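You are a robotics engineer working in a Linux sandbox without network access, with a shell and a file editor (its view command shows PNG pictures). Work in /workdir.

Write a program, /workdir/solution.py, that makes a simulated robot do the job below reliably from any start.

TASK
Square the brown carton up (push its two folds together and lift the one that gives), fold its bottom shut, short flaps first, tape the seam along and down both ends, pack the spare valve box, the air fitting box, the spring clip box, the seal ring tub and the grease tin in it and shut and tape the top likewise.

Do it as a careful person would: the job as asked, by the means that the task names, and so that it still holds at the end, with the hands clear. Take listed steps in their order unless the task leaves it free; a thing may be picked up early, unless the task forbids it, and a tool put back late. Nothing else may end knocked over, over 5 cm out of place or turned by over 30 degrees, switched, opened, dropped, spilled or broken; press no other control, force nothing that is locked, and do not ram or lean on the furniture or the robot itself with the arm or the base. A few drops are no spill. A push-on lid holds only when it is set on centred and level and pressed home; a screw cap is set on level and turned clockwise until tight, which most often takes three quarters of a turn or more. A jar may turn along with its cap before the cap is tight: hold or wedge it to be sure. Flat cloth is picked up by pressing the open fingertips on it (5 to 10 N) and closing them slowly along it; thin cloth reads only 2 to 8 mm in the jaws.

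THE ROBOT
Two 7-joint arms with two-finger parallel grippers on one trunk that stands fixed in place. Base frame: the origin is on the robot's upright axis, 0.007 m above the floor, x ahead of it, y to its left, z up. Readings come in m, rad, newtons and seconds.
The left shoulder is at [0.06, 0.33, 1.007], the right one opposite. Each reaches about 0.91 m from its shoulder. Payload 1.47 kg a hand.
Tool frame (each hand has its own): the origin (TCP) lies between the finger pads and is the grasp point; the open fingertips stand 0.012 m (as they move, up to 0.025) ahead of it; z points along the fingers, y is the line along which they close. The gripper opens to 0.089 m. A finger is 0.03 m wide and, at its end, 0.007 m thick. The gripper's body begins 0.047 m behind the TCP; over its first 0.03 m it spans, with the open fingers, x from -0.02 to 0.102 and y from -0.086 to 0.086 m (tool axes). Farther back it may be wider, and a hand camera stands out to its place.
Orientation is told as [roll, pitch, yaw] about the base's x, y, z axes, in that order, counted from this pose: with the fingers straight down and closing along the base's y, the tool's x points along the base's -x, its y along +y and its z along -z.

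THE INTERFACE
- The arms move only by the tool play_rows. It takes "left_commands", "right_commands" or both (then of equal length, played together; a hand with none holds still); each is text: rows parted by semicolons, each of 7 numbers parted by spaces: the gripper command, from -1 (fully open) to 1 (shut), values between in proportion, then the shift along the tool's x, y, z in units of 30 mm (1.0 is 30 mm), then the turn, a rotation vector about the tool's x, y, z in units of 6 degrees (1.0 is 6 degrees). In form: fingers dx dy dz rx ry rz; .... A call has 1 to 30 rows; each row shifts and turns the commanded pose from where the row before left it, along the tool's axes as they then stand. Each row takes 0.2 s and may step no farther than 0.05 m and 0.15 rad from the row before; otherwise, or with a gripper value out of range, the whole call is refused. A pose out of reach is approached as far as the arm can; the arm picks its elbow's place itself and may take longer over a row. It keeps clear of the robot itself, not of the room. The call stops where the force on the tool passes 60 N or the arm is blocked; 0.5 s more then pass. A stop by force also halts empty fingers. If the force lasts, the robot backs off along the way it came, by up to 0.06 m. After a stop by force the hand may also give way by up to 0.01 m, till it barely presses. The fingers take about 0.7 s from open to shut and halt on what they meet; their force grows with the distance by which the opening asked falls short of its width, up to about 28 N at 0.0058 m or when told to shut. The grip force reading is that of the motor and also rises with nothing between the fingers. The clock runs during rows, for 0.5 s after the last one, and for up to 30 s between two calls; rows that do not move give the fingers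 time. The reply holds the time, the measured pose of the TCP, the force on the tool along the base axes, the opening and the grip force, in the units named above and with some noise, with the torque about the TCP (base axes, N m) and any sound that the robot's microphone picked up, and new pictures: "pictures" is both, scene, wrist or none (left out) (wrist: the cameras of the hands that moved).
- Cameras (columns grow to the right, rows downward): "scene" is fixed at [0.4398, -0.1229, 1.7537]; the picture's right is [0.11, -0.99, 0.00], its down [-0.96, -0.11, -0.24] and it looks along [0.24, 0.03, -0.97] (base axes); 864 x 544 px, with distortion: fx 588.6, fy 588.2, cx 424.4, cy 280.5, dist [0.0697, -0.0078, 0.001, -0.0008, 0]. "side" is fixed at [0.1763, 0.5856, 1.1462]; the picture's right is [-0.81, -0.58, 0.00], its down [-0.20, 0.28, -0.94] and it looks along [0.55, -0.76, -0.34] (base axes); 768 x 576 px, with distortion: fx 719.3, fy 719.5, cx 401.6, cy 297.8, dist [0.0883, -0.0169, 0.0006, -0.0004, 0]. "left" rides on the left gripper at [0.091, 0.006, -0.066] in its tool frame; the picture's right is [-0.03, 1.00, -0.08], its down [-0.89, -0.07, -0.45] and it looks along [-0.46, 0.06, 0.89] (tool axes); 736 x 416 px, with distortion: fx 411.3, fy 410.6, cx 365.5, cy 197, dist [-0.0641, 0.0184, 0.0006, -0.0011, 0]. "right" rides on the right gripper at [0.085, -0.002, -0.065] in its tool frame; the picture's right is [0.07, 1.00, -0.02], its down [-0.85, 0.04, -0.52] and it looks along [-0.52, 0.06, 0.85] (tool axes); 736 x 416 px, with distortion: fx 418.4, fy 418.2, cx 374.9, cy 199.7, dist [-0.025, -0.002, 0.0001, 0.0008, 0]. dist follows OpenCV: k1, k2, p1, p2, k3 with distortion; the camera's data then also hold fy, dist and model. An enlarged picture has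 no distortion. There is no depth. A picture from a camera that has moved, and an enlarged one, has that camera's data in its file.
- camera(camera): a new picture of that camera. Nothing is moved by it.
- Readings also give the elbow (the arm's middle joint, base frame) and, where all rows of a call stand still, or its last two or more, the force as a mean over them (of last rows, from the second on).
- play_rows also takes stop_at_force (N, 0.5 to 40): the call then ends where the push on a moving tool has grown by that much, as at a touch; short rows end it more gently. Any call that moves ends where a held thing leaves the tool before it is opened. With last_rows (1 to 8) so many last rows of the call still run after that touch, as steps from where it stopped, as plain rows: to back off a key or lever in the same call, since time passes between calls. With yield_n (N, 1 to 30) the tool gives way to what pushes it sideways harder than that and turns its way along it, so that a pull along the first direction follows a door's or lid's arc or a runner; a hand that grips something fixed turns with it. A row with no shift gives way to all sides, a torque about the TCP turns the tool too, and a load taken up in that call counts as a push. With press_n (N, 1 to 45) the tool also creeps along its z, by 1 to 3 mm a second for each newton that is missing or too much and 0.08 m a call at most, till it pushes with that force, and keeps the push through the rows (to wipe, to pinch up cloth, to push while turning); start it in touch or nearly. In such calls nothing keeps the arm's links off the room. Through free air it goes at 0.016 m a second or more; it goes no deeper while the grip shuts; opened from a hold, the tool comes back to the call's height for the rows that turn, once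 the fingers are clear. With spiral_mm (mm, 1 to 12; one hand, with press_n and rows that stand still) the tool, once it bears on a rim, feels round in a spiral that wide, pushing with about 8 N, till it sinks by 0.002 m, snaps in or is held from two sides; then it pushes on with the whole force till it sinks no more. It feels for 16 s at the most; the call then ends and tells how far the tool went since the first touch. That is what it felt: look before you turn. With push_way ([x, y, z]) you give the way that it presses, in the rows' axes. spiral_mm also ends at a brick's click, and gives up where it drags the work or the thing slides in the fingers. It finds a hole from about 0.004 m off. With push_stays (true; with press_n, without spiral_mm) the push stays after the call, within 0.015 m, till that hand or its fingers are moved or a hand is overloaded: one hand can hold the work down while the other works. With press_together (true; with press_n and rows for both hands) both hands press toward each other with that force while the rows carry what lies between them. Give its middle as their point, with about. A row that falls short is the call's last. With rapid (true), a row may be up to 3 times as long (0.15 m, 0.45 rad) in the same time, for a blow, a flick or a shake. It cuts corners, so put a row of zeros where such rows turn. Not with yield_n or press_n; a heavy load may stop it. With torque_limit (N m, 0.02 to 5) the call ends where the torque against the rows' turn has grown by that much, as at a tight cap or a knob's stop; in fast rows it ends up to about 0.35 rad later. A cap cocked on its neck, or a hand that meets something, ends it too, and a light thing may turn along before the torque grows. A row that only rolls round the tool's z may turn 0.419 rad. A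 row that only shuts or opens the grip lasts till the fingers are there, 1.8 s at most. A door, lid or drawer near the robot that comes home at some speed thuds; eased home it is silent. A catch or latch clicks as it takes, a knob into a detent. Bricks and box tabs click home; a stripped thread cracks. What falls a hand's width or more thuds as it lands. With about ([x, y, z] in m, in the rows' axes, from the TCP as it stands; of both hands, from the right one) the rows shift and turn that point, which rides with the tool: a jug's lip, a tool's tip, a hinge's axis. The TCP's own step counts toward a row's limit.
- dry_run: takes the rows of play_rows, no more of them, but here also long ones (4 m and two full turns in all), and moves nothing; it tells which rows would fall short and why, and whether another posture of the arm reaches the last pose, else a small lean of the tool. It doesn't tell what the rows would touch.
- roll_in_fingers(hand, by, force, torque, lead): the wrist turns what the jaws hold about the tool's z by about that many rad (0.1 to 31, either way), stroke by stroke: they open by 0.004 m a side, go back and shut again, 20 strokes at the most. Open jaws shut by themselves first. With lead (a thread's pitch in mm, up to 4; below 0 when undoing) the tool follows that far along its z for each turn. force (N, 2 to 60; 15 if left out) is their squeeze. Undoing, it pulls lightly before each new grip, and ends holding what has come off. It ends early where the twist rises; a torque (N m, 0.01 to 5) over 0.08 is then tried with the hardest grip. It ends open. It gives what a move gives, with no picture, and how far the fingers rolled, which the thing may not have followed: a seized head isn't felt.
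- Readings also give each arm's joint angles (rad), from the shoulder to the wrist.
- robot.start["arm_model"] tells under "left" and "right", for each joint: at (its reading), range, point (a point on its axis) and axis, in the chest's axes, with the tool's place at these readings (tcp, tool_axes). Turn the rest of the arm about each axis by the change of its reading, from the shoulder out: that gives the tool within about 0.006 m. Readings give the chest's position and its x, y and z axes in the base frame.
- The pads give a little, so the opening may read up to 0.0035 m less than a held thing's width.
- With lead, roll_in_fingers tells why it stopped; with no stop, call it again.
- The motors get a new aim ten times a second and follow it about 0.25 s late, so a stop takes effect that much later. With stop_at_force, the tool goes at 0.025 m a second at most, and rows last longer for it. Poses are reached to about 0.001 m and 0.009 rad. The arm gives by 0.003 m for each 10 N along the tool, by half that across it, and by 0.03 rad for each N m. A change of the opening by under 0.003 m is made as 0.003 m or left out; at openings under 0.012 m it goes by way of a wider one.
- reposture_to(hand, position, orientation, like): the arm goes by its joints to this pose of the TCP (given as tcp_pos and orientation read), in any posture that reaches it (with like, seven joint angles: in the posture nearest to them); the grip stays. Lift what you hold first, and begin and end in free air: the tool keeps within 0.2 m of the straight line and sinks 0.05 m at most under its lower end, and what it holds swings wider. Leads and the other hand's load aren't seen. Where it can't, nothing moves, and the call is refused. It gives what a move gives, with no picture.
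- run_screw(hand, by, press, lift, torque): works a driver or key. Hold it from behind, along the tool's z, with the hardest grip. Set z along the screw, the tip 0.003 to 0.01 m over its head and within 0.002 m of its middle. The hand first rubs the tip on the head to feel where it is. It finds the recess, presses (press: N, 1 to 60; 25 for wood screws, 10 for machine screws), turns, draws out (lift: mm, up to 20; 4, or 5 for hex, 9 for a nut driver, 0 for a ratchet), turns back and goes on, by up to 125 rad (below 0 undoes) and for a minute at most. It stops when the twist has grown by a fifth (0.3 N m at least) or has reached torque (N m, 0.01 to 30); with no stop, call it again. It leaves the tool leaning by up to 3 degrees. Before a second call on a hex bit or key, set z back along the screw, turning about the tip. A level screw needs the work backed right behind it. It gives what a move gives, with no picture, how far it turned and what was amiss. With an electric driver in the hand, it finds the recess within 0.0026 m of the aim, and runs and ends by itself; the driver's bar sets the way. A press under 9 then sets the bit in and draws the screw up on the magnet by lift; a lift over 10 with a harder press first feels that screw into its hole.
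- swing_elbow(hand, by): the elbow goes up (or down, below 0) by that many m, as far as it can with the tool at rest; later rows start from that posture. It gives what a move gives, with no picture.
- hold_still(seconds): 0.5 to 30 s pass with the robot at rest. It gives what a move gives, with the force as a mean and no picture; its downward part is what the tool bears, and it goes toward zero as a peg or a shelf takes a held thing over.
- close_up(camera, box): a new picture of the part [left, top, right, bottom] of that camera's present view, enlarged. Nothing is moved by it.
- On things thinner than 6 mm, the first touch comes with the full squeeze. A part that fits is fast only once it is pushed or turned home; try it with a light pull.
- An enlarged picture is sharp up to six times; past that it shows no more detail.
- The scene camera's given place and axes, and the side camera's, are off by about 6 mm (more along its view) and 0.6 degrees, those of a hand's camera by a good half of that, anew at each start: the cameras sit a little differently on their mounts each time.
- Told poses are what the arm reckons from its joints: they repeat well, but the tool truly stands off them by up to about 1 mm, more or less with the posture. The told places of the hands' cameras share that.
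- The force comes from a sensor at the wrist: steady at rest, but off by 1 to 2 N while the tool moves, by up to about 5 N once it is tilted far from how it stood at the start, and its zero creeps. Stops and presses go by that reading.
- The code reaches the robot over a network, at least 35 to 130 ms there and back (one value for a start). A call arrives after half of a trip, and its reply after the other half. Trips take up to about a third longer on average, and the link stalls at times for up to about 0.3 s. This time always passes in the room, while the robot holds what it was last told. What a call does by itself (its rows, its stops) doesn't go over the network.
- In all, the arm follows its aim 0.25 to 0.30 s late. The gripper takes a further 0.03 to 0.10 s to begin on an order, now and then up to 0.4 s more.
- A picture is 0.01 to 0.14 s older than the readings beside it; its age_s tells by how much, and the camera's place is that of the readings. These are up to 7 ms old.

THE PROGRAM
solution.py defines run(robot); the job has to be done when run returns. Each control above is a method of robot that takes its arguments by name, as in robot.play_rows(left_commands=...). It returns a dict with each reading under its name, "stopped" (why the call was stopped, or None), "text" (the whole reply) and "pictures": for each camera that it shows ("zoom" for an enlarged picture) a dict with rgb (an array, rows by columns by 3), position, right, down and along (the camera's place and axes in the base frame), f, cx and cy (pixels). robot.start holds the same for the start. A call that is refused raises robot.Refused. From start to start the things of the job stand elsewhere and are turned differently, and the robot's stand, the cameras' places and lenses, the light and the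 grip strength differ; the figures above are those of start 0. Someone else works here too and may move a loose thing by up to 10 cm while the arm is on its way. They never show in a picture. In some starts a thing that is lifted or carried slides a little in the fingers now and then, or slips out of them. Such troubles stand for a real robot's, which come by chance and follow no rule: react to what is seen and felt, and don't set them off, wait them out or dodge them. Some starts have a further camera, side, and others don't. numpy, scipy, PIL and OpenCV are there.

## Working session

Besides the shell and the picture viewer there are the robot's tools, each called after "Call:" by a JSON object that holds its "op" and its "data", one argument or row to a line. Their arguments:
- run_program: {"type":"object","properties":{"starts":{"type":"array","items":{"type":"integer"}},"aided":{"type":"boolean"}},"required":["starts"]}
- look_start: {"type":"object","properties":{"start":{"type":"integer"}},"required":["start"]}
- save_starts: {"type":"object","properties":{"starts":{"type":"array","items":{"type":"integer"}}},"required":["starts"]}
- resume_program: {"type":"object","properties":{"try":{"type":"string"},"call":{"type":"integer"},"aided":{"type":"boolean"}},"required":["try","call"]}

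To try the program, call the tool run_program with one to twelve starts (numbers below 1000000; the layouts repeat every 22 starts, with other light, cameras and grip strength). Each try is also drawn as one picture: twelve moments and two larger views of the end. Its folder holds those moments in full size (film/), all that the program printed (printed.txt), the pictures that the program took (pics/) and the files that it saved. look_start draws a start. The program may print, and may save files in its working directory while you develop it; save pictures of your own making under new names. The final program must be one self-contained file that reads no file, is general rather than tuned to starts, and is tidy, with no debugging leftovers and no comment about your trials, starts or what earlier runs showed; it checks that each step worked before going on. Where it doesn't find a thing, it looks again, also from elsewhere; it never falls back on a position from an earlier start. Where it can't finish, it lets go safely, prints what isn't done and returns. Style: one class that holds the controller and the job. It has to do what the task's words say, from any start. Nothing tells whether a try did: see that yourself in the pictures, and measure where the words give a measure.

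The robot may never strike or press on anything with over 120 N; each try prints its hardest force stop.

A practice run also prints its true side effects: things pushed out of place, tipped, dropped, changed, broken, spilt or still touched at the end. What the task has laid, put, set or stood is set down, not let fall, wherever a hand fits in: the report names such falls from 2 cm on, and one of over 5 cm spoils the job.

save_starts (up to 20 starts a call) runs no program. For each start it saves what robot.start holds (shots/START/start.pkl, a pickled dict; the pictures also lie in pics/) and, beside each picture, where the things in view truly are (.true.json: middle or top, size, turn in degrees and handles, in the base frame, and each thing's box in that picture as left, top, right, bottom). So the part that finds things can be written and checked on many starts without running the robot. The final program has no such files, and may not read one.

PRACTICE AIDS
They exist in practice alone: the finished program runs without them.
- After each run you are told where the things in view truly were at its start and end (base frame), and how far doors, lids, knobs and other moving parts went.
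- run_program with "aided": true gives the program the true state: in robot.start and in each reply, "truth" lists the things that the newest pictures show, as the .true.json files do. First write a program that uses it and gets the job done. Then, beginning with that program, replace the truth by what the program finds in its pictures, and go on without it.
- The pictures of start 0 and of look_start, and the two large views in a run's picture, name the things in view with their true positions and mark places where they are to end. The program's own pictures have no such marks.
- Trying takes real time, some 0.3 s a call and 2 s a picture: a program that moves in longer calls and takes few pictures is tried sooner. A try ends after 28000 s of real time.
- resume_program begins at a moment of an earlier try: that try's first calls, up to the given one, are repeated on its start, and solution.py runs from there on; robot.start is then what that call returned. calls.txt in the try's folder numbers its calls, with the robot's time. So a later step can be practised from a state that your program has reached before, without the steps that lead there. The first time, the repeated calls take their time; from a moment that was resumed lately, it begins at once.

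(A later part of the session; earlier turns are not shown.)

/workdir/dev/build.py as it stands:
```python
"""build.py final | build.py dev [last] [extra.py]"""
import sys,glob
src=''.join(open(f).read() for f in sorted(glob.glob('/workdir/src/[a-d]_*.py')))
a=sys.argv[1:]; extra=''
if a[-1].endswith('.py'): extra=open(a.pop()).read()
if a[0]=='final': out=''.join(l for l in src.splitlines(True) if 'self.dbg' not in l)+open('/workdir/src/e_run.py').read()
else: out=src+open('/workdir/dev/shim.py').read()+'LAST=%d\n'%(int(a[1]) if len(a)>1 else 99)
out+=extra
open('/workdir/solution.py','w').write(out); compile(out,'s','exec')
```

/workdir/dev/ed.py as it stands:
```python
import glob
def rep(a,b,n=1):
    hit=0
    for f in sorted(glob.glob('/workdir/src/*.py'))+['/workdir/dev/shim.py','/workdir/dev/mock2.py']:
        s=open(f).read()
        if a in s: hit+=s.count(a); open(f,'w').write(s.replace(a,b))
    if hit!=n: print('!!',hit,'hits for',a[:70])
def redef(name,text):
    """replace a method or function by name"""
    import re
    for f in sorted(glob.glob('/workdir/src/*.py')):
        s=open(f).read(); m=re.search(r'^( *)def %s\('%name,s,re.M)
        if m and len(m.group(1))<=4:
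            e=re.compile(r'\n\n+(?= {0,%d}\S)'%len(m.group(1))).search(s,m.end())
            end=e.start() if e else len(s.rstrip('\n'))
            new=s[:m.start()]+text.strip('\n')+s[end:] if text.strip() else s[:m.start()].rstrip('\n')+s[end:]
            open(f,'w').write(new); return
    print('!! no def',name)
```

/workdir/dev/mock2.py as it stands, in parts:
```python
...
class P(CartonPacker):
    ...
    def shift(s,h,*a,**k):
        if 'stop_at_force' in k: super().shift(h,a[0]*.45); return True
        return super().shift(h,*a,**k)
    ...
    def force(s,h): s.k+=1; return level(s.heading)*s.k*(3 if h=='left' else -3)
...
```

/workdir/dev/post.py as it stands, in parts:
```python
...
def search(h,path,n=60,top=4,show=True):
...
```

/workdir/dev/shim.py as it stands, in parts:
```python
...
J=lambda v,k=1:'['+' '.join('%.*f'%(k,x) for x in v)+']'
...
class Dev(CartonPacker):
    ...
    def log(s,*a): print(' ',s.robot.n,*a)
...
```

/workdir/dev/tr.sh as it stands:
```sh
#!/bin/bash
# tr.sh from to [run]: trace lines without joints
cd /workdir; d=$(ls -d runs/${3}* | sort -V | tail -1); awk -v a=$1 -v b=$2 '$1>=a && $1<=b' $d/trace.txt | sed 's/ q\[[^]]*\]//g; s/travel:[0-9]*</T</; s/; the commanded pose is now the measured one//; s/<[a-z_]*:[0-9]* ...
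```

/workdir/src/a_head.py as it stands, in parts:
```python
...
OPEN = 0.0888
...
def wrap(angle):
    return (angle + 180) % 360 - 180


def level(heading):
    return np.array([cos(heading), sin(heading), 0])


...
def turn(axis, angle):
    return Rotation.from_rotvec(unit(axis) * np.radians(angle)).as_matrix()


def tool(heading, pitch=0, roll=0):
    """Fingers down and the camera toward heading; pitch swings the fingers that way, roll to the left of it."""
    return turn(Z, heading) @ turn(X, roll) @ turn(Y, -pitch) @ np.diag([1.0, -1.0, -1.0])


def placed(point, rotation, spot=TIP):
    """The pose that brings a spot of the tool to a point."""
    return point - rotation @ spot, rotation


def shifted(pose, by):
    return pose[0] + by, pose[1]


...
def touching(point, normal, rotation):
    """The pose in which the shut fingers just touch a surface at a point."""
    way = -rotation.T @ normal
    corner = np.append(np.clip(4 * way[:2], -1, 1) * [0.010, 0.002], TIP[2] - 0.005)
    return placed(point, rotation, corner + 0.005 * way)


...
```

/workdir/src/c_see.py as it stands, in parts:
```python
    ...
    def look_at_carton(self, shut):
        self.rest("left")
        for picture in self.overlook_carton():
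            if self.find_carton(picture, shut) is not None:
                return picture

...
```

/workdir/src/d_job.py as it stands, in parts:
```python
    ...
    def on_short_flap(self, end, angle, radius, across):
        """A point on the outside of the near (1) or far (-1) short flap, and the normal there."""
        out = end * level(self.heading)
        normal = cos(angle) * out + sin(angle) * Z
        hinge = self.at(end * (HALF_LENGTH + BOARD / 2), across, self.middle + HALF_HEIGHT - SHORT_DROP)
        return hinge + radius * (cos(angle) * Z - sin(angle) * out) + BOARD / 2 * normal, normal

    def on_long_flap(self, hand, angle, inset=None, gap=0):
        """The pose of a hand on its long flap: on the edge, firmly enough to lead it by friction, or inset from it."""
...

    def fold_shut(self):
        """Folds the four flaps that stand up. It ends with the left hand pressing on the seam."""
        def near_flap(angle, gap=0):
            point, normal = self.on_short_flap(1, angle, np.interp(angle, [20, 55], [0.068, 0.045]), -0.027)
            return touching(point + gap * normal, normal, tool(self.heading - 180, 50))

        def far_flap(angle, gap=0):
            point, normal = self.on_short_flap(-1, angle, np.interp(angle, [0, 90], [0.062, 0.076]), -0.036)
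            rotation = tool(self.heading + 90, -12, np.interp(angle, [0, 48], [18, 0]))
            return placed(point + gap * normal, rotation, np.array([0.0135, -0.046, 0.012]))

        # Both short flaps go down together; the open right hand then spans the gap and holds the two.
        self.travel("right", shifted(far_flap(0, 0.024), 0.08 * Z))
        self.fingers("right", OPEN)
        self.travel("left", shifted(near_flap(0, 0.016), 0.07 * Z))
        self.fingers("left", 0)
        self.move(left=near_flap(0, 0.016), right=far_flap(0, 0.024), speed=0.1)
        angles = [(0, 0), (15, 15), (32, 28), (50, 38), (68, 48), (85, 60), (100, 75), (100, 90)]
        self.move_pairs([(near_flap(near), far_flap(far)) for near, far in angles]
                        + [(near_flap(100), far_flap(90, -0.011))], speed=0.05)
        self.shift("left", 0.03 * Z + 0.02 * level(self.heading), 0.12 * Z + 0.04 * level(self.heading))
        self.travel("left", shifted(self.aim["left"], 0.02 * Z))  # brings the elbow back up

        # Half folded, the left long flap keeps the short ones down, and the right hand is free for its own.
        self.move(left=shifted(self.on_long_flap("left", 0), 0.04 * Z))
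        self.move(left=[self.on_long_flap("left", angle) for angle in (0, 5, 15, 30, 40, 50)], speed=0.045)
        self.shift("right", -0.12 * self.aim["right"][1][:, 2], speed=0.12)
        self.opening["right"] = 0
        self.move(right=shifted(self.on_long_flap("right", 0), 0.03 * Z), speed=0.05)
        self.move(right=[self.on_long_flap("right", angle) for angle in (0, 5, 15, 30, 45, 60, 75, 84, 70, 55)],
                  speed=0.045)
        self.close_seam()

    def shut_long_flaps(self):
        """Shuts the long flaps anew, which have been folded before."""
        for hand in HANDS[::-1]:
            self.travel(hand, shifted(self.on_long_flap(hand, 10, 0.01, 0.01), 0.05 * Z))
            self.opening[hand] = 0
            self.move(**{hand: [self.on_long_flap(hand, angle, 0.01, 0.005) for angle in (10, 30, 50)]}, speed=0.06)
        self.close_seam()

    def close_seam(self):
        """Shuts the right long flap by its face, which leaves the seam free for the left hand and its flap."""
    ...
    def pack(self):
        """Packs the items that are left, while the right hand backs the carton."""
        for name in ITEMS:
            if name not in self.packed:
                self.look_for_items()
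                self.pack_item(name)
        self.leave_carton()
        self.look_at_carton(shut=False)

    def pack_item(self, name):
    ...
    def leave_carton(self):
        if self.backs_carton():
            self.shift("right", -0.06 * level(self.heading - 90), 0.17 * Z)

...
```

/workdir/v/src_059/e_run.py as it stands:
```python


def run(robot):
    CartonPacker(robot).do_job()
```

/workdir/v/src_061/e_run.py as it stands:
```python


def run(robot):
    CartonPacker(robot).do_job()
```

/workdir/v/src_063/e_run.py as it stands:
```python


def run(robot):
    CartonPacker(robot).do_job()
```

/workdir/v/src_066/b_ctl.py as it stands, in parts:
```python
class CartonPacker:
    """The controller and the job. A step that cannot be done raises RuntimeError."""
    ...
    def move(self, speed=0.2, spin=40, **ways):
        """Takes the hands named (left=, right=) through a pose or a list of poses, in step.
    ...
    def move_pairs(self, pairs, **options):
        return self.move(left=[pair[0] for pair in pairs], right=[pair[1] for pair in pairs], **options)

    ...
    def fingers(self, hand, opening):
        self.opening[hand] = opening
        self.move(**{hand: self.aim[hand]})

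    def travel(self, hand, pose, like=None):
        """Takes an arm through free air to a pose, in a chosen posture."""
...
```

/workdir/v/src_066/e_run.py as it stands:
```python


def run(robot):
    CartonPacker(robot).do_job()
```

View /workdir/v/a.png

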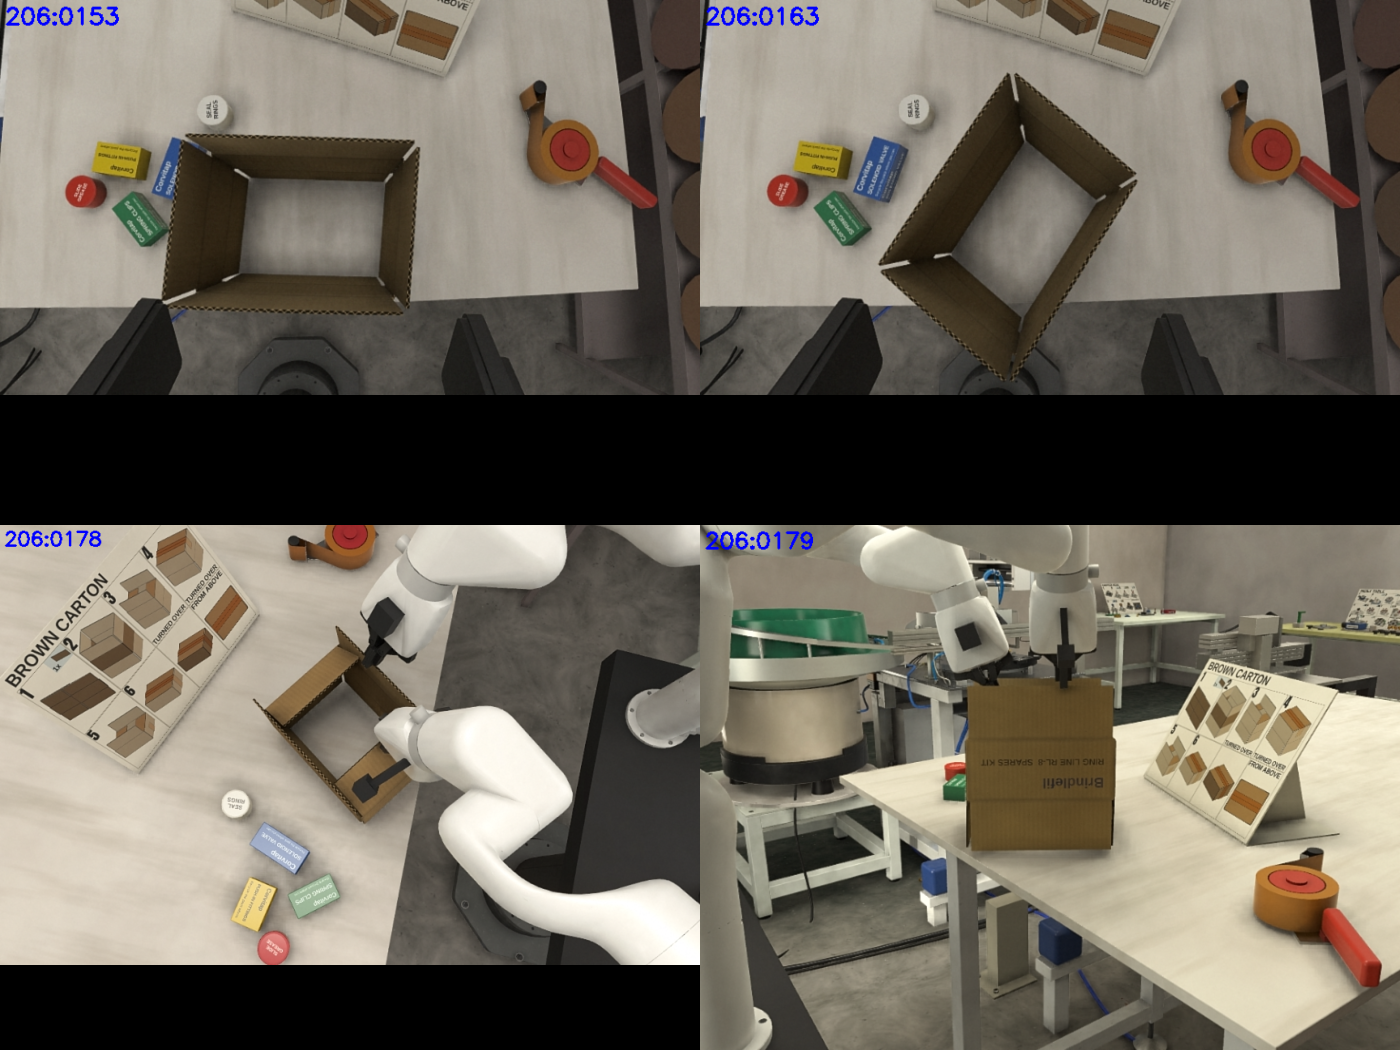

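```bash
cd /workdir && cat > dev/t42.py <<'E'
import glob,re,numpy as np,sys
num=lambda s:np.array([float(x) for x in s.split()])
rows=[]
for d in sorted(glob.glob('/workdir/runs/%s_*'%sys.argv[1])):
    L=open(d+'/trace.txt').read().splitlines(); log=open(d+'/log.txt').read()
    m=re.search(r'table ([\d.]+)',log)
    if not m: continue
    T=float(m.group(1))*1e3
    for k,step in enumerate(('3','7')):
        m=re.search(r'carton (\S+) moved[^\n]*\nSTEP %s fold_shut call (\d+)'%step,log)
        if not m: continue
        c=int(m.group(2)); R=[l for l in L[c:c+22] if l.split()[2].startswith(('fold_shut','close_seam'))]
        def g(l,h):
            m=re.search(h+r' p\[(.*?)\] F\[(.*?)\]',l); return (num(m.group(1)),num(m.group(2))) if m else (np.zeros(3),np.zeros(3))
        R=[l for l in R if 'left the tool' not in l]
        if len(R)<8: continue
        base=T+(136.5,52.5)[k]
        l0,r0=g(R[0],'l')[1],g(R[0],'r')[1]
        rows.append((k,d[-3:],float(m.group(1)),g(R[1],'l')[0][2]-base,(g(R[1],'l')[1]-l0)[2],g(R[1],'r')[0][2]-base,(g(R[1],'r')[1]-r0)[2],np.linalg.norm(g(R[4],'l')[1]-g(R[3],'l')[1]),np.linalg.norm(g(R[7],'r')[1]-g(R[6],'r')[1])))
for k in (0,1):
    A=np.array([r[2:] for r in rows if r[0]==k]); N=[r[1] for r in rows if r[0]==k]
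    for j,n in enumerate('shear lz lF rz rF leadL leadR'.split()):
        o=np.argsort(A[:,j]); print(k,n,' '.join('%s:%.1f'%(N[i],A[i,j]) for i in o[:4]),'.. %.1f ..'%np.median(A[:,j]),' '.join('%s:%.1f'%(N[i],A[i,j]) for i in o[-4:]))
E
python3 dev/t42.py '06[02367]'; dev/tr.sh 160 185 067_start202 | cut -c1-150
```

```text
0 shear 155:-22.8 206:-8.0 158:-7.8 193:-7.6 .. -5.3 .. 168:-0.6 172:0.1 186:0.6 195:1.2
0 lz 189:60.9 203:61.7 171:61.9 200:62.3 .. 66.7 .. 196:81.6 186:81.7 183:83.2 206:86.6
0 lF 189:-1.6 169:-1.6 200:0.0 171:0.1 .. 2.4 .. 186:23.1 196:23.2 183:23.6 206:29.2
0 rz 181:55.0 156:55.4 178:55.4 174:55.4 .. 56.6 .. 173:73.9 196:75.6 186:75.7 206:78.6
0 rF 177:3.2 153:3.2 185:3.2 187:3.2 .. 4.3 .. 173:23.5 186:25.7 196:26.0 206:27.1
0 leadL 206:0.4 191:5.6 177:5.7 178:5.9 .. 6.9 .. 173:8.3 187:8.3 186:10.1 196:10.8
0 leadR 182:0.9 164:1.0 154:1.0 165:1.1 .. 1.5 .. 171:2.0 152:2.1 190:2.1 206:3.7
1 shear 196:-0.4 192:-0.1 167:0.1 186:0.1 .. 0.8 .. 178:1.8 193:1.9 158:2.0 199:2.1
1 lz 199:62.1 189:64.9 155:65.6 184:65.6 .. 66.8 .. 178:68.4 180:68.6 170:68.7 162:69.0
1 lF 199:-0.3 169:1.1 189:1.3 173:1.4 .. 2.9 .. 187:3.9 158:4.1 180:4.1 162:4.2
1 rz 176:54.6 196:54.6 170:54.7 162:55.0 .. 56.1 .. 188:57.1 201:57.7 191:57.8 199:62.1
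1 rF 180:2.7 160:2.8 187:3.0 166:3.1 .. 4.0 .. 155:5.1 191:5.2 182:5.3 199:13.0
1 leadL 199:5.3 182:5.5 178:5.6 160:5.7 .. 6.5 .. 192:7.4 196:7.5 173:7.9 166:8.6
1 leadR 189:0.6 178:0.6 194:0.7 156:0.8 .. 1.5 .. 195:2.2 170:2.2 180:2.5 153:2.6
160 301 fold_shut:1464 l p[605 19 1088] F[0.1 0.2 0.7] o0.0/22 
161 304 fold_shut:1465 l p[573 -36 1030] F[-2.8 2.0 7.0] o0.0/22 
162 307 fold_shut:1466 l p[573 -37 1031] F[-2.0 0.8 6.8] o0.0/23 r p[604 -140 1066] F[0.3 0.0 0.6] o88.8/0 
163 308 fold_shut:1468 l p[573 -37 1030] F[-1.7 0.8 6.8] o0.0/22 r p[606 -196 1076] F[0.2 -0.1 0.6] o0.0/22 
164 314 fold_shut:1469 r p[640 -135 1019] F[-0.5 0.3 1.7] o0.0/22 
165 317 close_seam:1483<fold_shut:1471 r p[635 -148 978] F[-1.1 -1.3 10.3] o0.0/22 
166 320 close_seam:1485<fold_shut:1471 l p[563 -54 976] F[1.7 1.8 4.0] o0.0/23 r p[635 -148 978] F[-1.7 -1.6 10.7] o0.0/22 
167 321 close_seam:1487<fold_shut:1471 l p[563 -55 974] F[-0.6 3.7 9.5] o0.0/23 r p[635 -148 978] F[-1.2 -1.4 10.2] o0.0/22 
168 323 close_seam:1488<fold_shut:1471 l p[562 -56 974] F[-1.5 2.1 10.0] o0.0/22 r p[585 -234 1101] F[0.1 -0.2 0.7] o0.0/22 
169 324 hold_seam:1494 l p[563 -57 973] F[-3.3 2.8 18.1] o0.0/22 
170 328 T l p[563 -57 973] F[-2.7 2.6 17.9] o0.0/22 r p[544 -251 1192] F[0.2 -0.3 0.3] o0.0/23 
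171 330 fingers:526 l p[563 -57 973] F[-2.7 2.4 18.0] o0.0/23 r p[544 -251 1192] F[0.2 -0.1 0.7] o88.8/0 
172 330 look_at_seam:907<tape_seam:1735 right
173 332 T l p[563 -57 973] F[-3.3 3.0 18.1] o0.0/22 r p[520 -470 1269] F[0.1 -0.1 0.7] o88.8/0 
174 332 look_for_gun:913 right
175 334 T l p[563 -57 973] F[-3.6 3.5 18.6] o0.0/23 r p[675 -630 892] F[0.0 -0.4 0.6] o88.8/0 
176 334 look_closely_at_gun:926 right
177 336 grip_handle:1558 l p[563 -57 973] F[-3.2 3.0 18.4] o0.0/22 r p[675 -630 837] F[0.1 -0.2 0.7] o64.8/0 
178 338 grip_handle:1559 l p[563 -57 973] F[-3.5 3.1 18.4] o0.0/23 r p[674 -630 793] F[0.1 -0.1 0.6] o64.8/0 
179 340 fingers:526 l p[563 -57 973] F[-3.6 3.4 18.6] o0.0/23 r p[675 -630 792] F[0.1 -0.4 0.5] o22.0/28 
180 340 take_gun:1533<tape_seam:1736 right
181 342 take_gun:1536<tape_seam:1736 l p[563 -57 973] F[-3.5 3.2 18.5] o0.0/23 r p[675 -630 852] F[0.2 -0.3 -3.5] o22.0/28 
182 344 take_gun:1537<tape_seam:1736 l p[563 -58 973] F[-2.2 2.2 17.9] o0.0/23 r p[601 -499 1031] F[0.7 0.1 -2.7] o22.0/28 
183 348 T l p[563 -58 973] F[-2.2 2.3 17.9] o0.0/23 r p[684 -299 1162] F[0.3 -0.3 -3.3] o22.0/28 
184 348 measure_gun_in_hand:1571 right
185 349 hold_seam:1494 l p[563 -58 973] F[-2.3 2.4 19.8] o0.0/22 
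```

```bash
cd /workdir && cat >> dev/t42.py <<'E'
for r in sorted((r for r in rows if r[0]==0),key=lambda r:-r[4]-r[6])[:16]: print(r[1],*['%.1f'%x for x in r[2:]])
E
python3 dev/t42.py '06[02367]' | tail -16; for s in 066_start186 067_start196; do grep -B3 -A1 "^STEP 3" runs/$s/log.txt; c=$(grep "^STEP 3" runs/$s/log.txt | cut -d' ' -f5); dev/tr.sh $((c+5)) $((c+20)) $s | cut -c1-150; done
```

```text
206 -8.0 86.6 29.2 78.6 27.1 0.4 3.7
196 -4.0 81.6 23.2 75.6 26.0 10.8 1.2
186 0.6 81.7 23.1 75.7 25.7 10.1 1.5
173 -2.0 79.9 22.8 73.9 23.5 8.3 1.1
183 -2.1 83.2 23.6 71.2 18.2 7.4 1.8
172 0.1 78.2 18.5 69.2 19.1 6.8 1.2
200 -6.6 62.3 0.0 62.3 12.7 7.4 1.2
203 -2.4 61.7 0.2 62.7 12.1 7.2 1.7
189 -6.6 60.9 -1.6 63.9 13.5 6.4 1.6
171 -5.8 61.9 0.1 62.9 11.0 6.6 2.0
167 -5.3 67.6 3.6 56.6 4.7 6.3 1.1
155 -22.8 66.6 3.8 56.6 4.2 7.1 2.0
199 -6.4 66.1 2.4 57.1 5.6 6.0 1.9
158 -7.8 69.7 4.3 55.7 3.6 6.4 2.0
162 -7.0 68.0 3.4 57.0 4.5 6.8 1.3
182 -7.5 67.5 2.9 56.5 5.0 6.5 0.9
  154 sleeve 92.5 [647 -57] 90.1 share 0.86 {}
  167 carton 0.2 moved [1.4 -0.1] 0.0 share 0.85
  177 carton 0.6 moved [0.2 1.8] 0.4 share 0.86
STEP 3 fold_shut call 177 t 343
STEP 4 tape_seam call 195 t 388
182 353 fold_shut:1438 l p[489 9 1019] F[0.0 0.2 0.1] o0.0/23 r p[722 -120 1006] F[0.0 -0.4 -0.1] o88.8/0 
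183 358 fold_shut:1440 l p[559 -30 981] F[-9.8 7.8 23.2] o0.0/22 r p[639 -71 975] F[0.0 -3.8 25.6] o89.6/1 
184 360 fold_shut:1442 l p[509 -2 1114] F[0.0 0.1 -0.1] o0.0/23 r p[639 -70 972] F[0.7 -1.9 23.0] o90.0/2 
185 361 T<fold_shut:1443 l p[509 -1 1135] F[0.1 0.2 -0.2] o0.0/23 r p[639 -70 972] F[0.2 -2.1 22.8] o90.0/2 
186 364 fold_shut:1446 l p[623 66 1088] F[0.1 -0.1 0.0] o0.0/23 r p[639 -70 970] F[0.3 -1.7 20.5] o90.0/2 
187 368 fold_shut:1447 l p[591 7 1034] F[-2.8 -1.5 9.6] o0.0/22 
188 370 fold_shut:1448 l p[592 8 1033] F[-1.1 -1.6 8.0] o0.0/22 r p[623 -93 1068] F[-0.3 -0.6 -0.2] o88.8/0 
189 372 fold_shut:1450 l p[592 8 1032] F[-1.5 -1.0 7.6] o0.0/23 r p[626 -148 1078] F[-0.2 -0.5 0.2] o0.0/22 
190 378 fold_shut:1451 r p[660 -88 1020] F[-0.6 -0.3 1.6] o0.0/22 
191 380 close_seam:1465<fold_shut:1453 r p[654 -100 980] F[-1.3 -0.9 8.6] o0.0/22 
192 384 close_seam:1467<fold_shut:1453 l p[581 -11 977] F[0.5 0.4 3.4] o0.0/22 r p[654 -100 979] F[-1.6 -1.0 8.6] o0.0/22 
193 384 close_seam:1469<fold_shut:1453 l p[581 -11 975] F[-1.9 0.9 8.7] o0.0/23 r p[654 -100 979] F[-1.0 -1.0 8.0] o0.0/22 
194 387 close_seam:1470<fold_shut:1453 l p[581 -12 975] F[-2.5 0.2 9.0] o0.0/22 r p[604 -187 1102] F[0.0 -0.4 0.1] o0.0/22 
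195 388 hold_seam:1476 l p[581 -12 974] F[-6.4 3.2 20.1] o0.0/23 
196 394 T l p[581 -12 974] F[-6.3 2.6 20.1] o0.0/22 r p[564 -204 1194] F[-0.4 -0.6 -0.3] o0.0/22 
197 395 fingers:526 l p[581 -12 974] F[-5.8 2.9 20.1] o0.0/22 r p[564 -204 1194] F[-0.2 -0.7 -0.1] o88.8/0 
  136 sleeve 93.2 [630 -86] 90.6 share 0.82 {}
  149 carton 0.1 moved [0.8 -0.9] -0.5 share 0.86
  159 carton -4.0 moved [5.6 -2.9] 0.2 share 0.88
STEP 3 fold_shut call 159 t 300
STEP 4 tape_seam call 177 t 342
164 308 fold_shut:1456 l p[471 -31 1008] F[-1.0 0.8 2.4] o0.0/18 r p[703 -160 996] F[0.0 -0.9 0.6] o88.9/0 
165 312 fold_shut:1458 l p[538 -69 969] F[-13.4 11.9 25.6] o0.0/17 r p[621 -111 963] F[-2.0 -5.0 26.6] o90.0/2 
166 314 fold_shut:1460 l p[490 -41 1102] F[-1.1 1.1 2.1] o0.0/18 r p[622 -109 961] F[-0.4 -2.0 24.6] o90.0/2 
167 316 T<fold_shut:1461 l p[490 -40 1122] F[-1.2 0.9 2.3] o0.0/18 r p[622 -109 960] F[0.6 -1.8 23.2] o90.0/1 
168 319 fold_shut:1464 l p[605 27 1077] F[-0.1 0.6 0.6] o0.0/18 r p[621 -109 959] F[0.0 -2.3 22.7] o90.0/2 
169 323 fold_shut:1465 l p[573 -31 1022] F[-5.5 0.9 9.9] o0.0/18 
170 325 fold_shut:1466 l p[573 -31 1022] F[-3.5 0.3 9.5] o0.0/18 r p[603 -133 1056] F[-0.1 -0.5 -0.1] o88.9/0 
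171 326 fold_shut:1468 l p[573 -31 1021] F[-3.1 0.6 8.8] o0.0/19 r p[607 -189 1067] F[0.1 -1.3 0.5] o0.0/19 
172 333 fold_shut:1469 l p[574 -30 1020] F[-1.8 -0.3 7.7] o0.0/18 r p[641 -128 1010] F[-0.6 -1.4 1.5] o0.0/17 
173 335 close_seam:1483<fold_shut:1471 l p[574 -30 1020] F[-1.2 -0.9 7.4] o0.0/18 r p[636 -139 969] F[-0.3 -0.4 9.6] o0.0/17 
174 338 close_seam:1485<fold_shut:1471 l p[562 -51 966] F[0.7 -1.5 5.3] o0.0/18 r p[636 -140 968] F[-0.5 -0.4 8.2] o0.0/17 
175 339 close_seam:1487<fold_shut:1471 l p[562 -51 963] F[-3.4 0.6 10.4] o0.0/18 r p[635 -140 966] F[0.1 -0.9 7.0] o0.0/16 
176 341 close_seam:1488<fold_shut:1471 l p[562 -52 963] F[-3.7 1.3 10.8] o0.0/18 r p[586 -226 1090] F[-0.1 -1.2 0.7] o0.0/19 
177 342 hold_seam:1494 l p[562 -52 962] F[-8.5 5.1 20.1] o0.0/18 
178 347 T l p[562 -52 962] F[-8.4 4.6 19.7] o0.0/18 r p[545 -243 1181] F[1.2 -2.5 1.8] o0.0/19 
179 349 fingers:526 l p[562 -52 962] F[-8.4 4.6 20.1] o0.0/18 r p[544 -243 1182] F[1.0 -2.2 1.7] o88.9/0 
```

```bash
cd /workdir && cp -r src v/src_067 && cat > /tmp/e4.py <<'E'
import sys; sys.path.insert(0,'/workdir/dev')
from ed import *
redef('fold_shut','''
    def fold_shut(self):
        """Folds the four flaps that stand up. It ends with the left hand pressing on the seam."""
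        self.look_at_carton(shut=False)
        self.fold_short_flaps()
        self.fold_long_flaps()
        self.close_seam()

    def fold_short_flaps(self):
        """Folds both short flaps down together; the open right hand then spans the gap and holds the two."""
        def near_flap(angle, gap=0):
            point, normal = self.on_short_flap(1, angle, np.interp(angle, [20, 55], [0.068, 0.045]), -0.027)
            return touching(point + gap * normal, normal, tool(self.heading - 180, 50))

        def far_flap(angle, gap=0):
            point, normal = self.on_short_flap(-1, angle, np.interp(angle, [0, 90], [0.062, 0.076]), -0.036)
            rotation = tool(self.heading + 90, -12, np.interp(angle, [0, 48], [18, 0]))
            return placed(point + gap * normal, rotation, np.array([0.0135, -0.046, 0.012]))

        self.travel("right", shifted(far_flap(0, 0.024), 0.08 * Z))
        self.fingers("right", OPEN)
        self.travel("left", shifted(near_flap(0, 0.016), 0.07 * Z))
        self.fingers("left", 0)
        self.move(left=near_flap(0, 0.016), right=far_flap(0, 0.024), speed=0.1)
        free = self.force("left") + self.force("right")
        angles = [(0, 0), (15, 15), (32, 28), (50, 38), (68, 48), (85, 60), (100, 75), (100, 90)]
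        way = [(near_flap(near), far_flap(far)) for near, far in angles] + [(near_flap(100), far_flap(90, -0.011))]
        self.move_pairs(way[:4], speed=0.05)
        for _ in range(4):
            self.move_pairs(way[4:], speed=0.05)
            if (self.force("left") + self.force("right") - free)[2] < 20:
                break
            self.move_pairs(way[:2:-1], speed=0.07)  # they have caught on the long walls, and come free as they rise
        else:
            raise RuntimeError("the short flaps jam")
        self.shift("left", 0.03 * Z + 0.02 * level(self.heading), 0.12 * Z + 0.04 * level(self.heading))
        self.travel("left", shifted(self.aim["left"], 0.02 * Z))  # brings the elbow back up

    def fold_long_flaps(self):
        """Half folded, the left long flap keeps the short ones down, and the right hand is free for its own."""
        self.move(left=shifted(self.on_long_flap("left", 0), 0.04 * Z))
        free = self.force("left")
        self.move(left=[self.on_long_flap("left", angle) for angle in (0, 5, 15, 30, 40, 50)], speed=0.045)
        if np.linalg.norm(self.force("left") - free) < 2.5:
            raise RuntimeError("a long flap did not follow the fingers")
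        self.shift("right", -0.12 * self.aim["right"][1][:, 2], speed=0.12)
        self.opening["right"] = 0
        self.move(right=shifted(self.on_long_flap("right", 0), 0.03 * Z), speed=0.05)
        self.move(right=[self.on_long_flap("right", angle) for angle in (0, 5, 15, 30, 45, 60, 75, 84, 70, 55)],
                  speed=0.045)
''')
rep('''        self.leave_carton()
        self.look_at_carton(shut=False)
''','''        self.leave_carton()
''')
E
python3 /tmp/e4.py; cat > dev/x_fold.py <<'E'

def _mp(s,pairs,**k):
    if sys._getframe(1).f_code.co_name!='fold_short_flaps': return CartonPacker.move_pairs(s,pairs,**k)
    for p in pairs:
        CartonPacker.move_pairs(s,[p],pictures='both',**k)
        A=turn(Z,s.heading); t=s.T('brown carton inside')
        st={t['name'].replace('brown carton ','').replace(' flap','').replace(' bottom','B').replace(' top','T'):t['now'] for t in s.now.get('truth',[]) if 'now' in t}
        sh=st.get('left wall',st.get('right wall',180-st.get('back wall',180)))
        s.log('F',J(s.force('left')@A),J(s.force('right')@A),'wall %.1f'%sh,[st.get(n) for n in('leftB','rightB','frontB','backB')],t and (J((np.array(t['top'])-s.foot)@A[:,:2]*1e3,0),round(wrap(2*(t['yaw']-s.heading))/2,1)))
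Dev.move_pairs=_mp
E
python3 dev/build.py dev 3 dev/x_fold.py
```

```text
(no output)
```

Call:
{"op": "run_program", "data": {
  "starts": [206,196,186,183],
  "aided": true
}}

```text
start 206: the program ran to its end; ended at 401 s after 227 calls; force stops 0; side effects: none; picture: runs/068_start206/film.png
truly, at the start (base frame, m): brown carton middle [0.677, -0.167, 0.768], turned -82.0 degrees; spare valve box middle [0.66, 0.074, 0.787], turned -39.0 degrees; brown carton inside top [0.633, -0.174, 0.855], turned -82.0 degrees; air fitting box middle [0.767, 0.262, 0.785], turned 75.0 degrees; spring clip box middle [0.629, 0.217, 0.783], turned 43.0 degrees; seal ring tub middle [0.82, 0.101, 0.786], turned 9.0 degrees; grease tin middle [0.565, -0.004, 0.783], turned -80.0 degrees; brown carton left bottom flap middle [0.583, -0.146, 0.775], turned to 0.0 degrees (shut 90.0, open 0.0); brown carton front bottom flap middle [0.585, -0.181, 0.768], turned to 0.0 degrees (shut 90.0, open 0.0); brown carton back bottom flap middle [0.609, -0.349, 0.778], turned to 0.0 degrees (shut 90.0, open 0.0)
truly, at the end (base frame, m): brown carton middle [0.581, -0.158, 0.903], turned -32.0 degrees; spare valve box middle [0.716, 0.154, 0.787], turned -15.0 degrees; brown carton inside top [0.628, -0.085, 0.948], turned -32.0 degrees; air fitting box middle [0.729, 0.26, 0.785], turned 84.0 degrees; spring clip box middle [0.629, 0.217, 0.783], turned 43.0 degrees; seal ring tub middle [0.82, 0.101, 0.786], turned 9.0 degrees; grease tin middle [0.671, 0.32, 0.783], turned -17.0 degrees; brown carton back bottom flap middle [0.657, -0.041, 0.981], turned to 51.7 degrees (shut 90.0, open 0.0); brown carton left bottom flap middle [0.562, -0.043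, 0.952], turned to 87.8 degrees (shut 90.0, open 0.0); brown carton left wall middle [0.525, -0.02, 0.903], turned to 89.5 degrees (shut 90.0, open 0.0)
truly, parts that move: brown carton left bottom flap turns from 90 (shut) to 0 (open) degrees: 0 at the start, 0 to 102.8 on the way, 87.8 at the end; brown carton front bottom flap turns from 90 (shut) to 0 (open) degrees: 0 at the start, -6.9 to 90.3 on the way, 52.2 at the end; brown carton back bottom flap turns from 90 (shut) to 0 (open) degrees: 0 at the start, -6.3 to 90.3 on the way, 51.7 at the end; brown carton right bottom flap turns from 90 (shut) to 0 (open) degrees: -0 at the start, -0 to 98.9 on the way, 87.8 at the end; brown carton right wall turns from 90 (shut) to 0 (open) degrees: 2 at the start, 2 to 135 on the way, 89.5 at the end; brown carton back wall turns from 90 (shut) to 0 (open) degrees: 178 at the start, 45 to 178 on the way, 90.5 at the end; brown carton right top flap turns from 90 (shut) to 0 (open) degrees: -0 at the start, -0 to 0.1 on the way, 0.1 at the end; brown carton back top flap turns from 90 (shut) to 0 (open) degrees: 0 at the start, 0 to 2.6 on the way, 2.3 at the end

start 196: the program ran to its end; ended at 364 s after 200 calls; force stops 0; side effects: none; picture: runs/068_start196/film.png
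truly, at the start (base frame, m): brown carton middle [0.661, -0.097, 0.752], turned -77.0 degrees; spare valve box middle [0.495, 0.186, 0.768], turned 83.0 degrees; brown carton inside top [0.618, -0.107, 0.839], turned -77.0 degrees; air fitting box middle [0.606, 0.253, 0.766], turned 95.0 degrees; spring clip box middle [0.829, 0.031, 0.764], turned -156.0 degrees; seal ring tub middle [0.801, 0.139, 0.771], turned 74.0 degrees; grease tin middle [0.59, 0.105, 0.767], turned 146.0 degrees; brown carton left bottom flap middle [0.565, -0.083, 0.759], turned to 0.0 degrees (shut 90.0, open 0.0); brown carton front bottom flap middle [0.57, -0.118, 0.752], turned to -0.0 degrees (shut 90.0, open 0.0); brown carton back bottom flap middle [0.609, -0.283, 0.762], turned to 0.0 degrees (shut 90.0, open 0.0); brown carton left wall middle [0.653, -0.062, 0.759], turned to 2.0 degrees (shut 90.0, open 0.0); brown carton right bottom flap middle [0.621, -0.317, 0.755], turned to -0.0 degrees (shut 90.0, open 0.0); brown carton back wall middle [0.7, -0.262, 0.762], turned to 178.0 degrees (shut 90.0, open 0.0); brown carton right wall middle [0.708, -0.296, 0.755], turned to 2.0 degrees (shut 90.0, open 0.0); brown carton left top flap middle [0.74, -0.042, 0.759], turned to 0.0 degrees (shut 90.0, open 0.0); brown carton front top flap middle [0.752, -0.075, 0.752], turned to -0.0 degrees (shut 90.0, open 0.0)
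truly, at the end (base frame, m): brown carton middle [0.58, -0.163, 0.887], turned -32.0 degrees; spare valve box middle [0.495, 0.186, 0.768], turned 83.0 degrees; brown carton inside top [0.626, -0.09, 0.931], turned -32.0 degrees; air fitting box middle [0.606, 0.253, 0.766], turned 95.0 degrees; spring clip box middle [0.71, 0.147, 0.764], turned -106.0 degrees; seal ring tub middle [0.792, 0.274, 0.771], turned 84.0 degrees; grease tin middle [0.672, 0.318, 0.767], turned 168.0 degrees; brown carton back bottom flap middle [0.655, -0.045, 0.964], turned to 51.4 degrees (shut 90.0, open 0.0); brown carton left bottom flap middle [0.56, -0.048, 0.935], turned to 87.7 degrees (shut 90.0, open 0.0)
truly, parts that move: brown carton left bottom flap turns from 90 (shut) to 0 (open) degrees: 0 at the start, 0 to 97.6 on the way, 87.7 at the end; brown carton front bottom flap turns from 90 (shut) to 0 (open) degrees: -0 at the start, -6.3 to 90.3 on the way, 51.9 at the end; brown carton back bottom flap turns from 90 (shut) to 0 (open) degrees: 0 at the start, -4.1 to 90.3 on the way, 51.4 at the end; brown carton left wall turns from 90 (shut) to 0 (open) degrees: 2 at the start, 2 to 109.6 on the way, 89.6 at the end; brown carton right bottom flap turns from 90 (shut) to 0 (open) degrees: -0 at the start, -0 to 97.2 on the way, 87.7 at the end; brown carton back wall turns from 90 (shut) to 0 (open) degrees: 178 at the start, 45.6 to 178 on the way, 90.4 at the end; brown carton right wall turns from 90 (shut) to 0 (open) degrees: 2 at the start, 2 to 134.4 on the way, 89.6 at the end; brown carton left top flap turns from 90 (shut) to 0 (open) degrees: 0 at the start, 0 to 0 on the way, 0 at the end

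start 186: the program ran to its end; ended at 415 s after 229 calls; force stops 0; side effects: none; picture: runs/068_start186/film.png
truly, at the start (base frame, m): brown carton middle [0.678, -0.21, 0.764], turned -88.0 degrees; spare valve box middle [0.81, 0.168, 0.783], turned 152.0 degrees; brown carton inside top [0.633, -0.211, 0.851], turned -88.0 degrees; air fitting box middle [0.624, 0.164, 0.781], turned 35.0 degrees; spring clip box middle [0.648, -0.023, 0.779], turned 57.0 degrees; seal ring tub middle [0.779, 0.014, 0.783], turned 77.0 degrees; grease tin middle [0.701, 0.076, 0.778], turned 1.0 degrees; brown carton back bottom flap middle [0.59, -0.383, 0.774], turned to 0.0 degrees (shut 90.0, open 0.0); brown carton front bottom flap middle [0.584, -0.213, 0.764], turned to 0.0 degrees (shut 90.0, open 0.0); brown carton left bottom flap middle [0.587, -0.178, 0.771], turned to 0.0 degrees (shut 90.0, open 0.0); brown carton right bottom flap middle [0.595, -0.418, 0.767], turned to -0.0 degrees (shut 90.0, open 0.0); brown carton back wall middle [0.684, -0.379, 0.774], turned to 178.0 degrees (shut 90.0, open 0.0); brown carton left wall middle [0.676, -0.175, 0.771], turned to 2.0 degrees (shut 90.0, open 0.0); brown carton right wall middle [0.685, -0.415, 0.767], turned to 2.0 degrees (shut 90.0, open 0.0)
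truly, at the end (base frame, m): brown carton middle [0.601, -0.129, 0.899], turned -31.0 degrees; spare valve box middle [0.81, 0.168, 0.783], turned 152.0 degrees; brown carton inside top [0.646, -0.055, 0.943], turned -31.0 degrees; air fitting box middle [0.79, 0.29, 0.781], turned -3.0 degrees; spring clip box middle [0.791, 0.38, 0.779], turned 4.0 degrees; seal ring tub middle [0.718, 0.214, 0.783], turned 91.0 degrees; grease tin middle [0.655, 0.275, 0.778], turned 17.0 degrees; brown carton left bottom flap middle [0.579, -0.014, 0.947], turned to 87.7 degrees (shut 90.0, open 0.0); brown carton back bottom flap middle [0.674, -0.01, 0.976], turned to 51.8 degrees (shut 90.0, open 0.0); brown carton left wall middle [0.542, 0.009, 0.899], turned to 89.6 degrees (shut 90.0, open 0.0)
truly, parts that move: brown carton back bottom flap turns from 90 (shut) to 0 (open) degrees: 0 at the start, -4.1 to 90.3 on the way, 51.8 at the end; brown carton front bottom flap turns from 90 (shut) to 0 (open) degrees: 0 at the start, -6 to 90.3 on the way, 52.1 at the end; brown carton left bottom flap turns from 90 (shut) to 0 (open) degrees: 0 at the start, 0 to 98 on the way, 87.7 at the end; brown carton right bottom flap turns from 90 (shut) to 0 (open) degrees: -0 at the start, -0 to 99.1 on the way, 87.7 at the end; brown carton back wall turns from 90 (shut) to 0 (open) degrees: 178 at the start, 45 to 178 on the way, 90.4 at the end; brown carton left wall turns from 90 (shut) to 0 (open) degrees: 2 at the start, 2 to 103 on the way, 89.6 at the end; brown carton right wall turns from 90 (shut) to 0 (open) degrees: 2 at the start, 2 to 135 on the way, 89.6 at the end; brown carton right top flap turns from 90 (shut) to 0 (open) degrees: -0 at the start, -0 to -0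 on the way, 0 at the end

start 183: the program ran to its end; ended at 378 s after 206 calls; force stops 0; side effects: none; picture: runs/068_start183/film.png
truly, at the start (base frame, m): brown carton middle [0.712, -0.241, 0.765], turned -97.0 degrees; spare valve box middle [0.673, -0.025, 0.782], turned -178.0 degrees; brown carton inside top [0.668, -0.236, 0.852], turned -97.0 degrees; air fitting box middle [0.713, 0.207, 0.78], turned -108.0 degrees; spring clip box middle [0.542, 0.076, 0.778], turned 14.0 degrees; seal ring tub middle [0.535, -0.073, 0.784], turned -45.0 degrees; grease tin middle [0.806, 0.129, 0.78], turned -159.0 degrees; brown carton front bottom flap middle [0.619, -0.23, 0.765], turned to 0.0 degrees (shut 90.0, open 0.0); brown carton left bottom flap middle [0.627, -0.196, 0.772], turned to 0.0 degrees (shut 90.0, open 0.0); brown carton back bottom flap middle [0.598, -0.399, 0.775], turned to 0.0 degrees (shut 90.0, open 0.0); brown carton right bottom flap middle [0.598, -0.434, 0.768], turned to -0.0 degrees (shut 90.0, open 0.0); brown carton left wall middle [0.716, -0.207, 0.772], turned to 2.0 degrees (shut 90.0, open 0.0); brown carton back wall middle [0.691, -0.41, 0.775], turned to 178.0 degrees (shut 90.0, open 0.0)
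truly, at the end (base frame, m): brown carton middle [0.572, -0.162, 0.9], turned -31.0 degrees; spare valve box middle [0.611, 0.14, 0.782], turned 161.0 degrees; brown carton inside top [0.617, -0.087, 0.945], turned -31.0 degrees; air fitting box middle [0.713, 0.207, 0.78], turned -108.0 degrees; spring clip box middle [0.686, 0.306, 0.778], turned -2.0 degrees; seal ring tub middle [0.792, 0.319, 0.784], turned -5.0 degrees; grease tin middle [0.806, 0.129, 0.78], turned -159.0 degrees; brown carton back bottom flap middle [0.645, -0.042, 0.978], turned to 51.4 degrees (shut 90.0, open 0.0); brown carton left bottom flap middle [0.549, -0.047, 0.949], turned to 87.7 degrees (shut 90.0, open 0.0)
truly, parts that move: brown carton front bottom flap turns from 90 (shut) to 0 (open) degrees: 0 at the start, -5.7 to 90.3 on the way, 52 at the end; brown carton left bottom flap turns from 90 (shut) to 0 (open) degrees: 0 at the start, 0 to 103.2 on the way, 87.7 at the end; brown carton back bottom flap turns from 90 (shut) to 0 (open) degrees: 0 at the start, -4.2 to 90.3 on the way, 51.4 at the end; brown carton right bottom flap turns from 90 (shut) to 0 (open) degrees: -0 at the start, -0.1 to 99 on the way, 87.6 at the end; brown carton left wall turns from 90 (shut) to 0 (open) degrees: 2 at the start, 2 to 102.9 on the way, 89.6 at the end; brown carton back wall turns from 90 (shut) to 0 (open) degrees: 178 at the start, 45 to 178 on the way, 90.4 at the end; brown carton right wall turns from 90 (shut) to 0 (open) degrees: 2 at the start, 2 to 135 on the way, 89.6 at the end; brown carton back top flap turns from 90 (shut) to 0 (open) degrees: 0 at the start, 0 to 2.4 on the way, 2.1 at the end
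```

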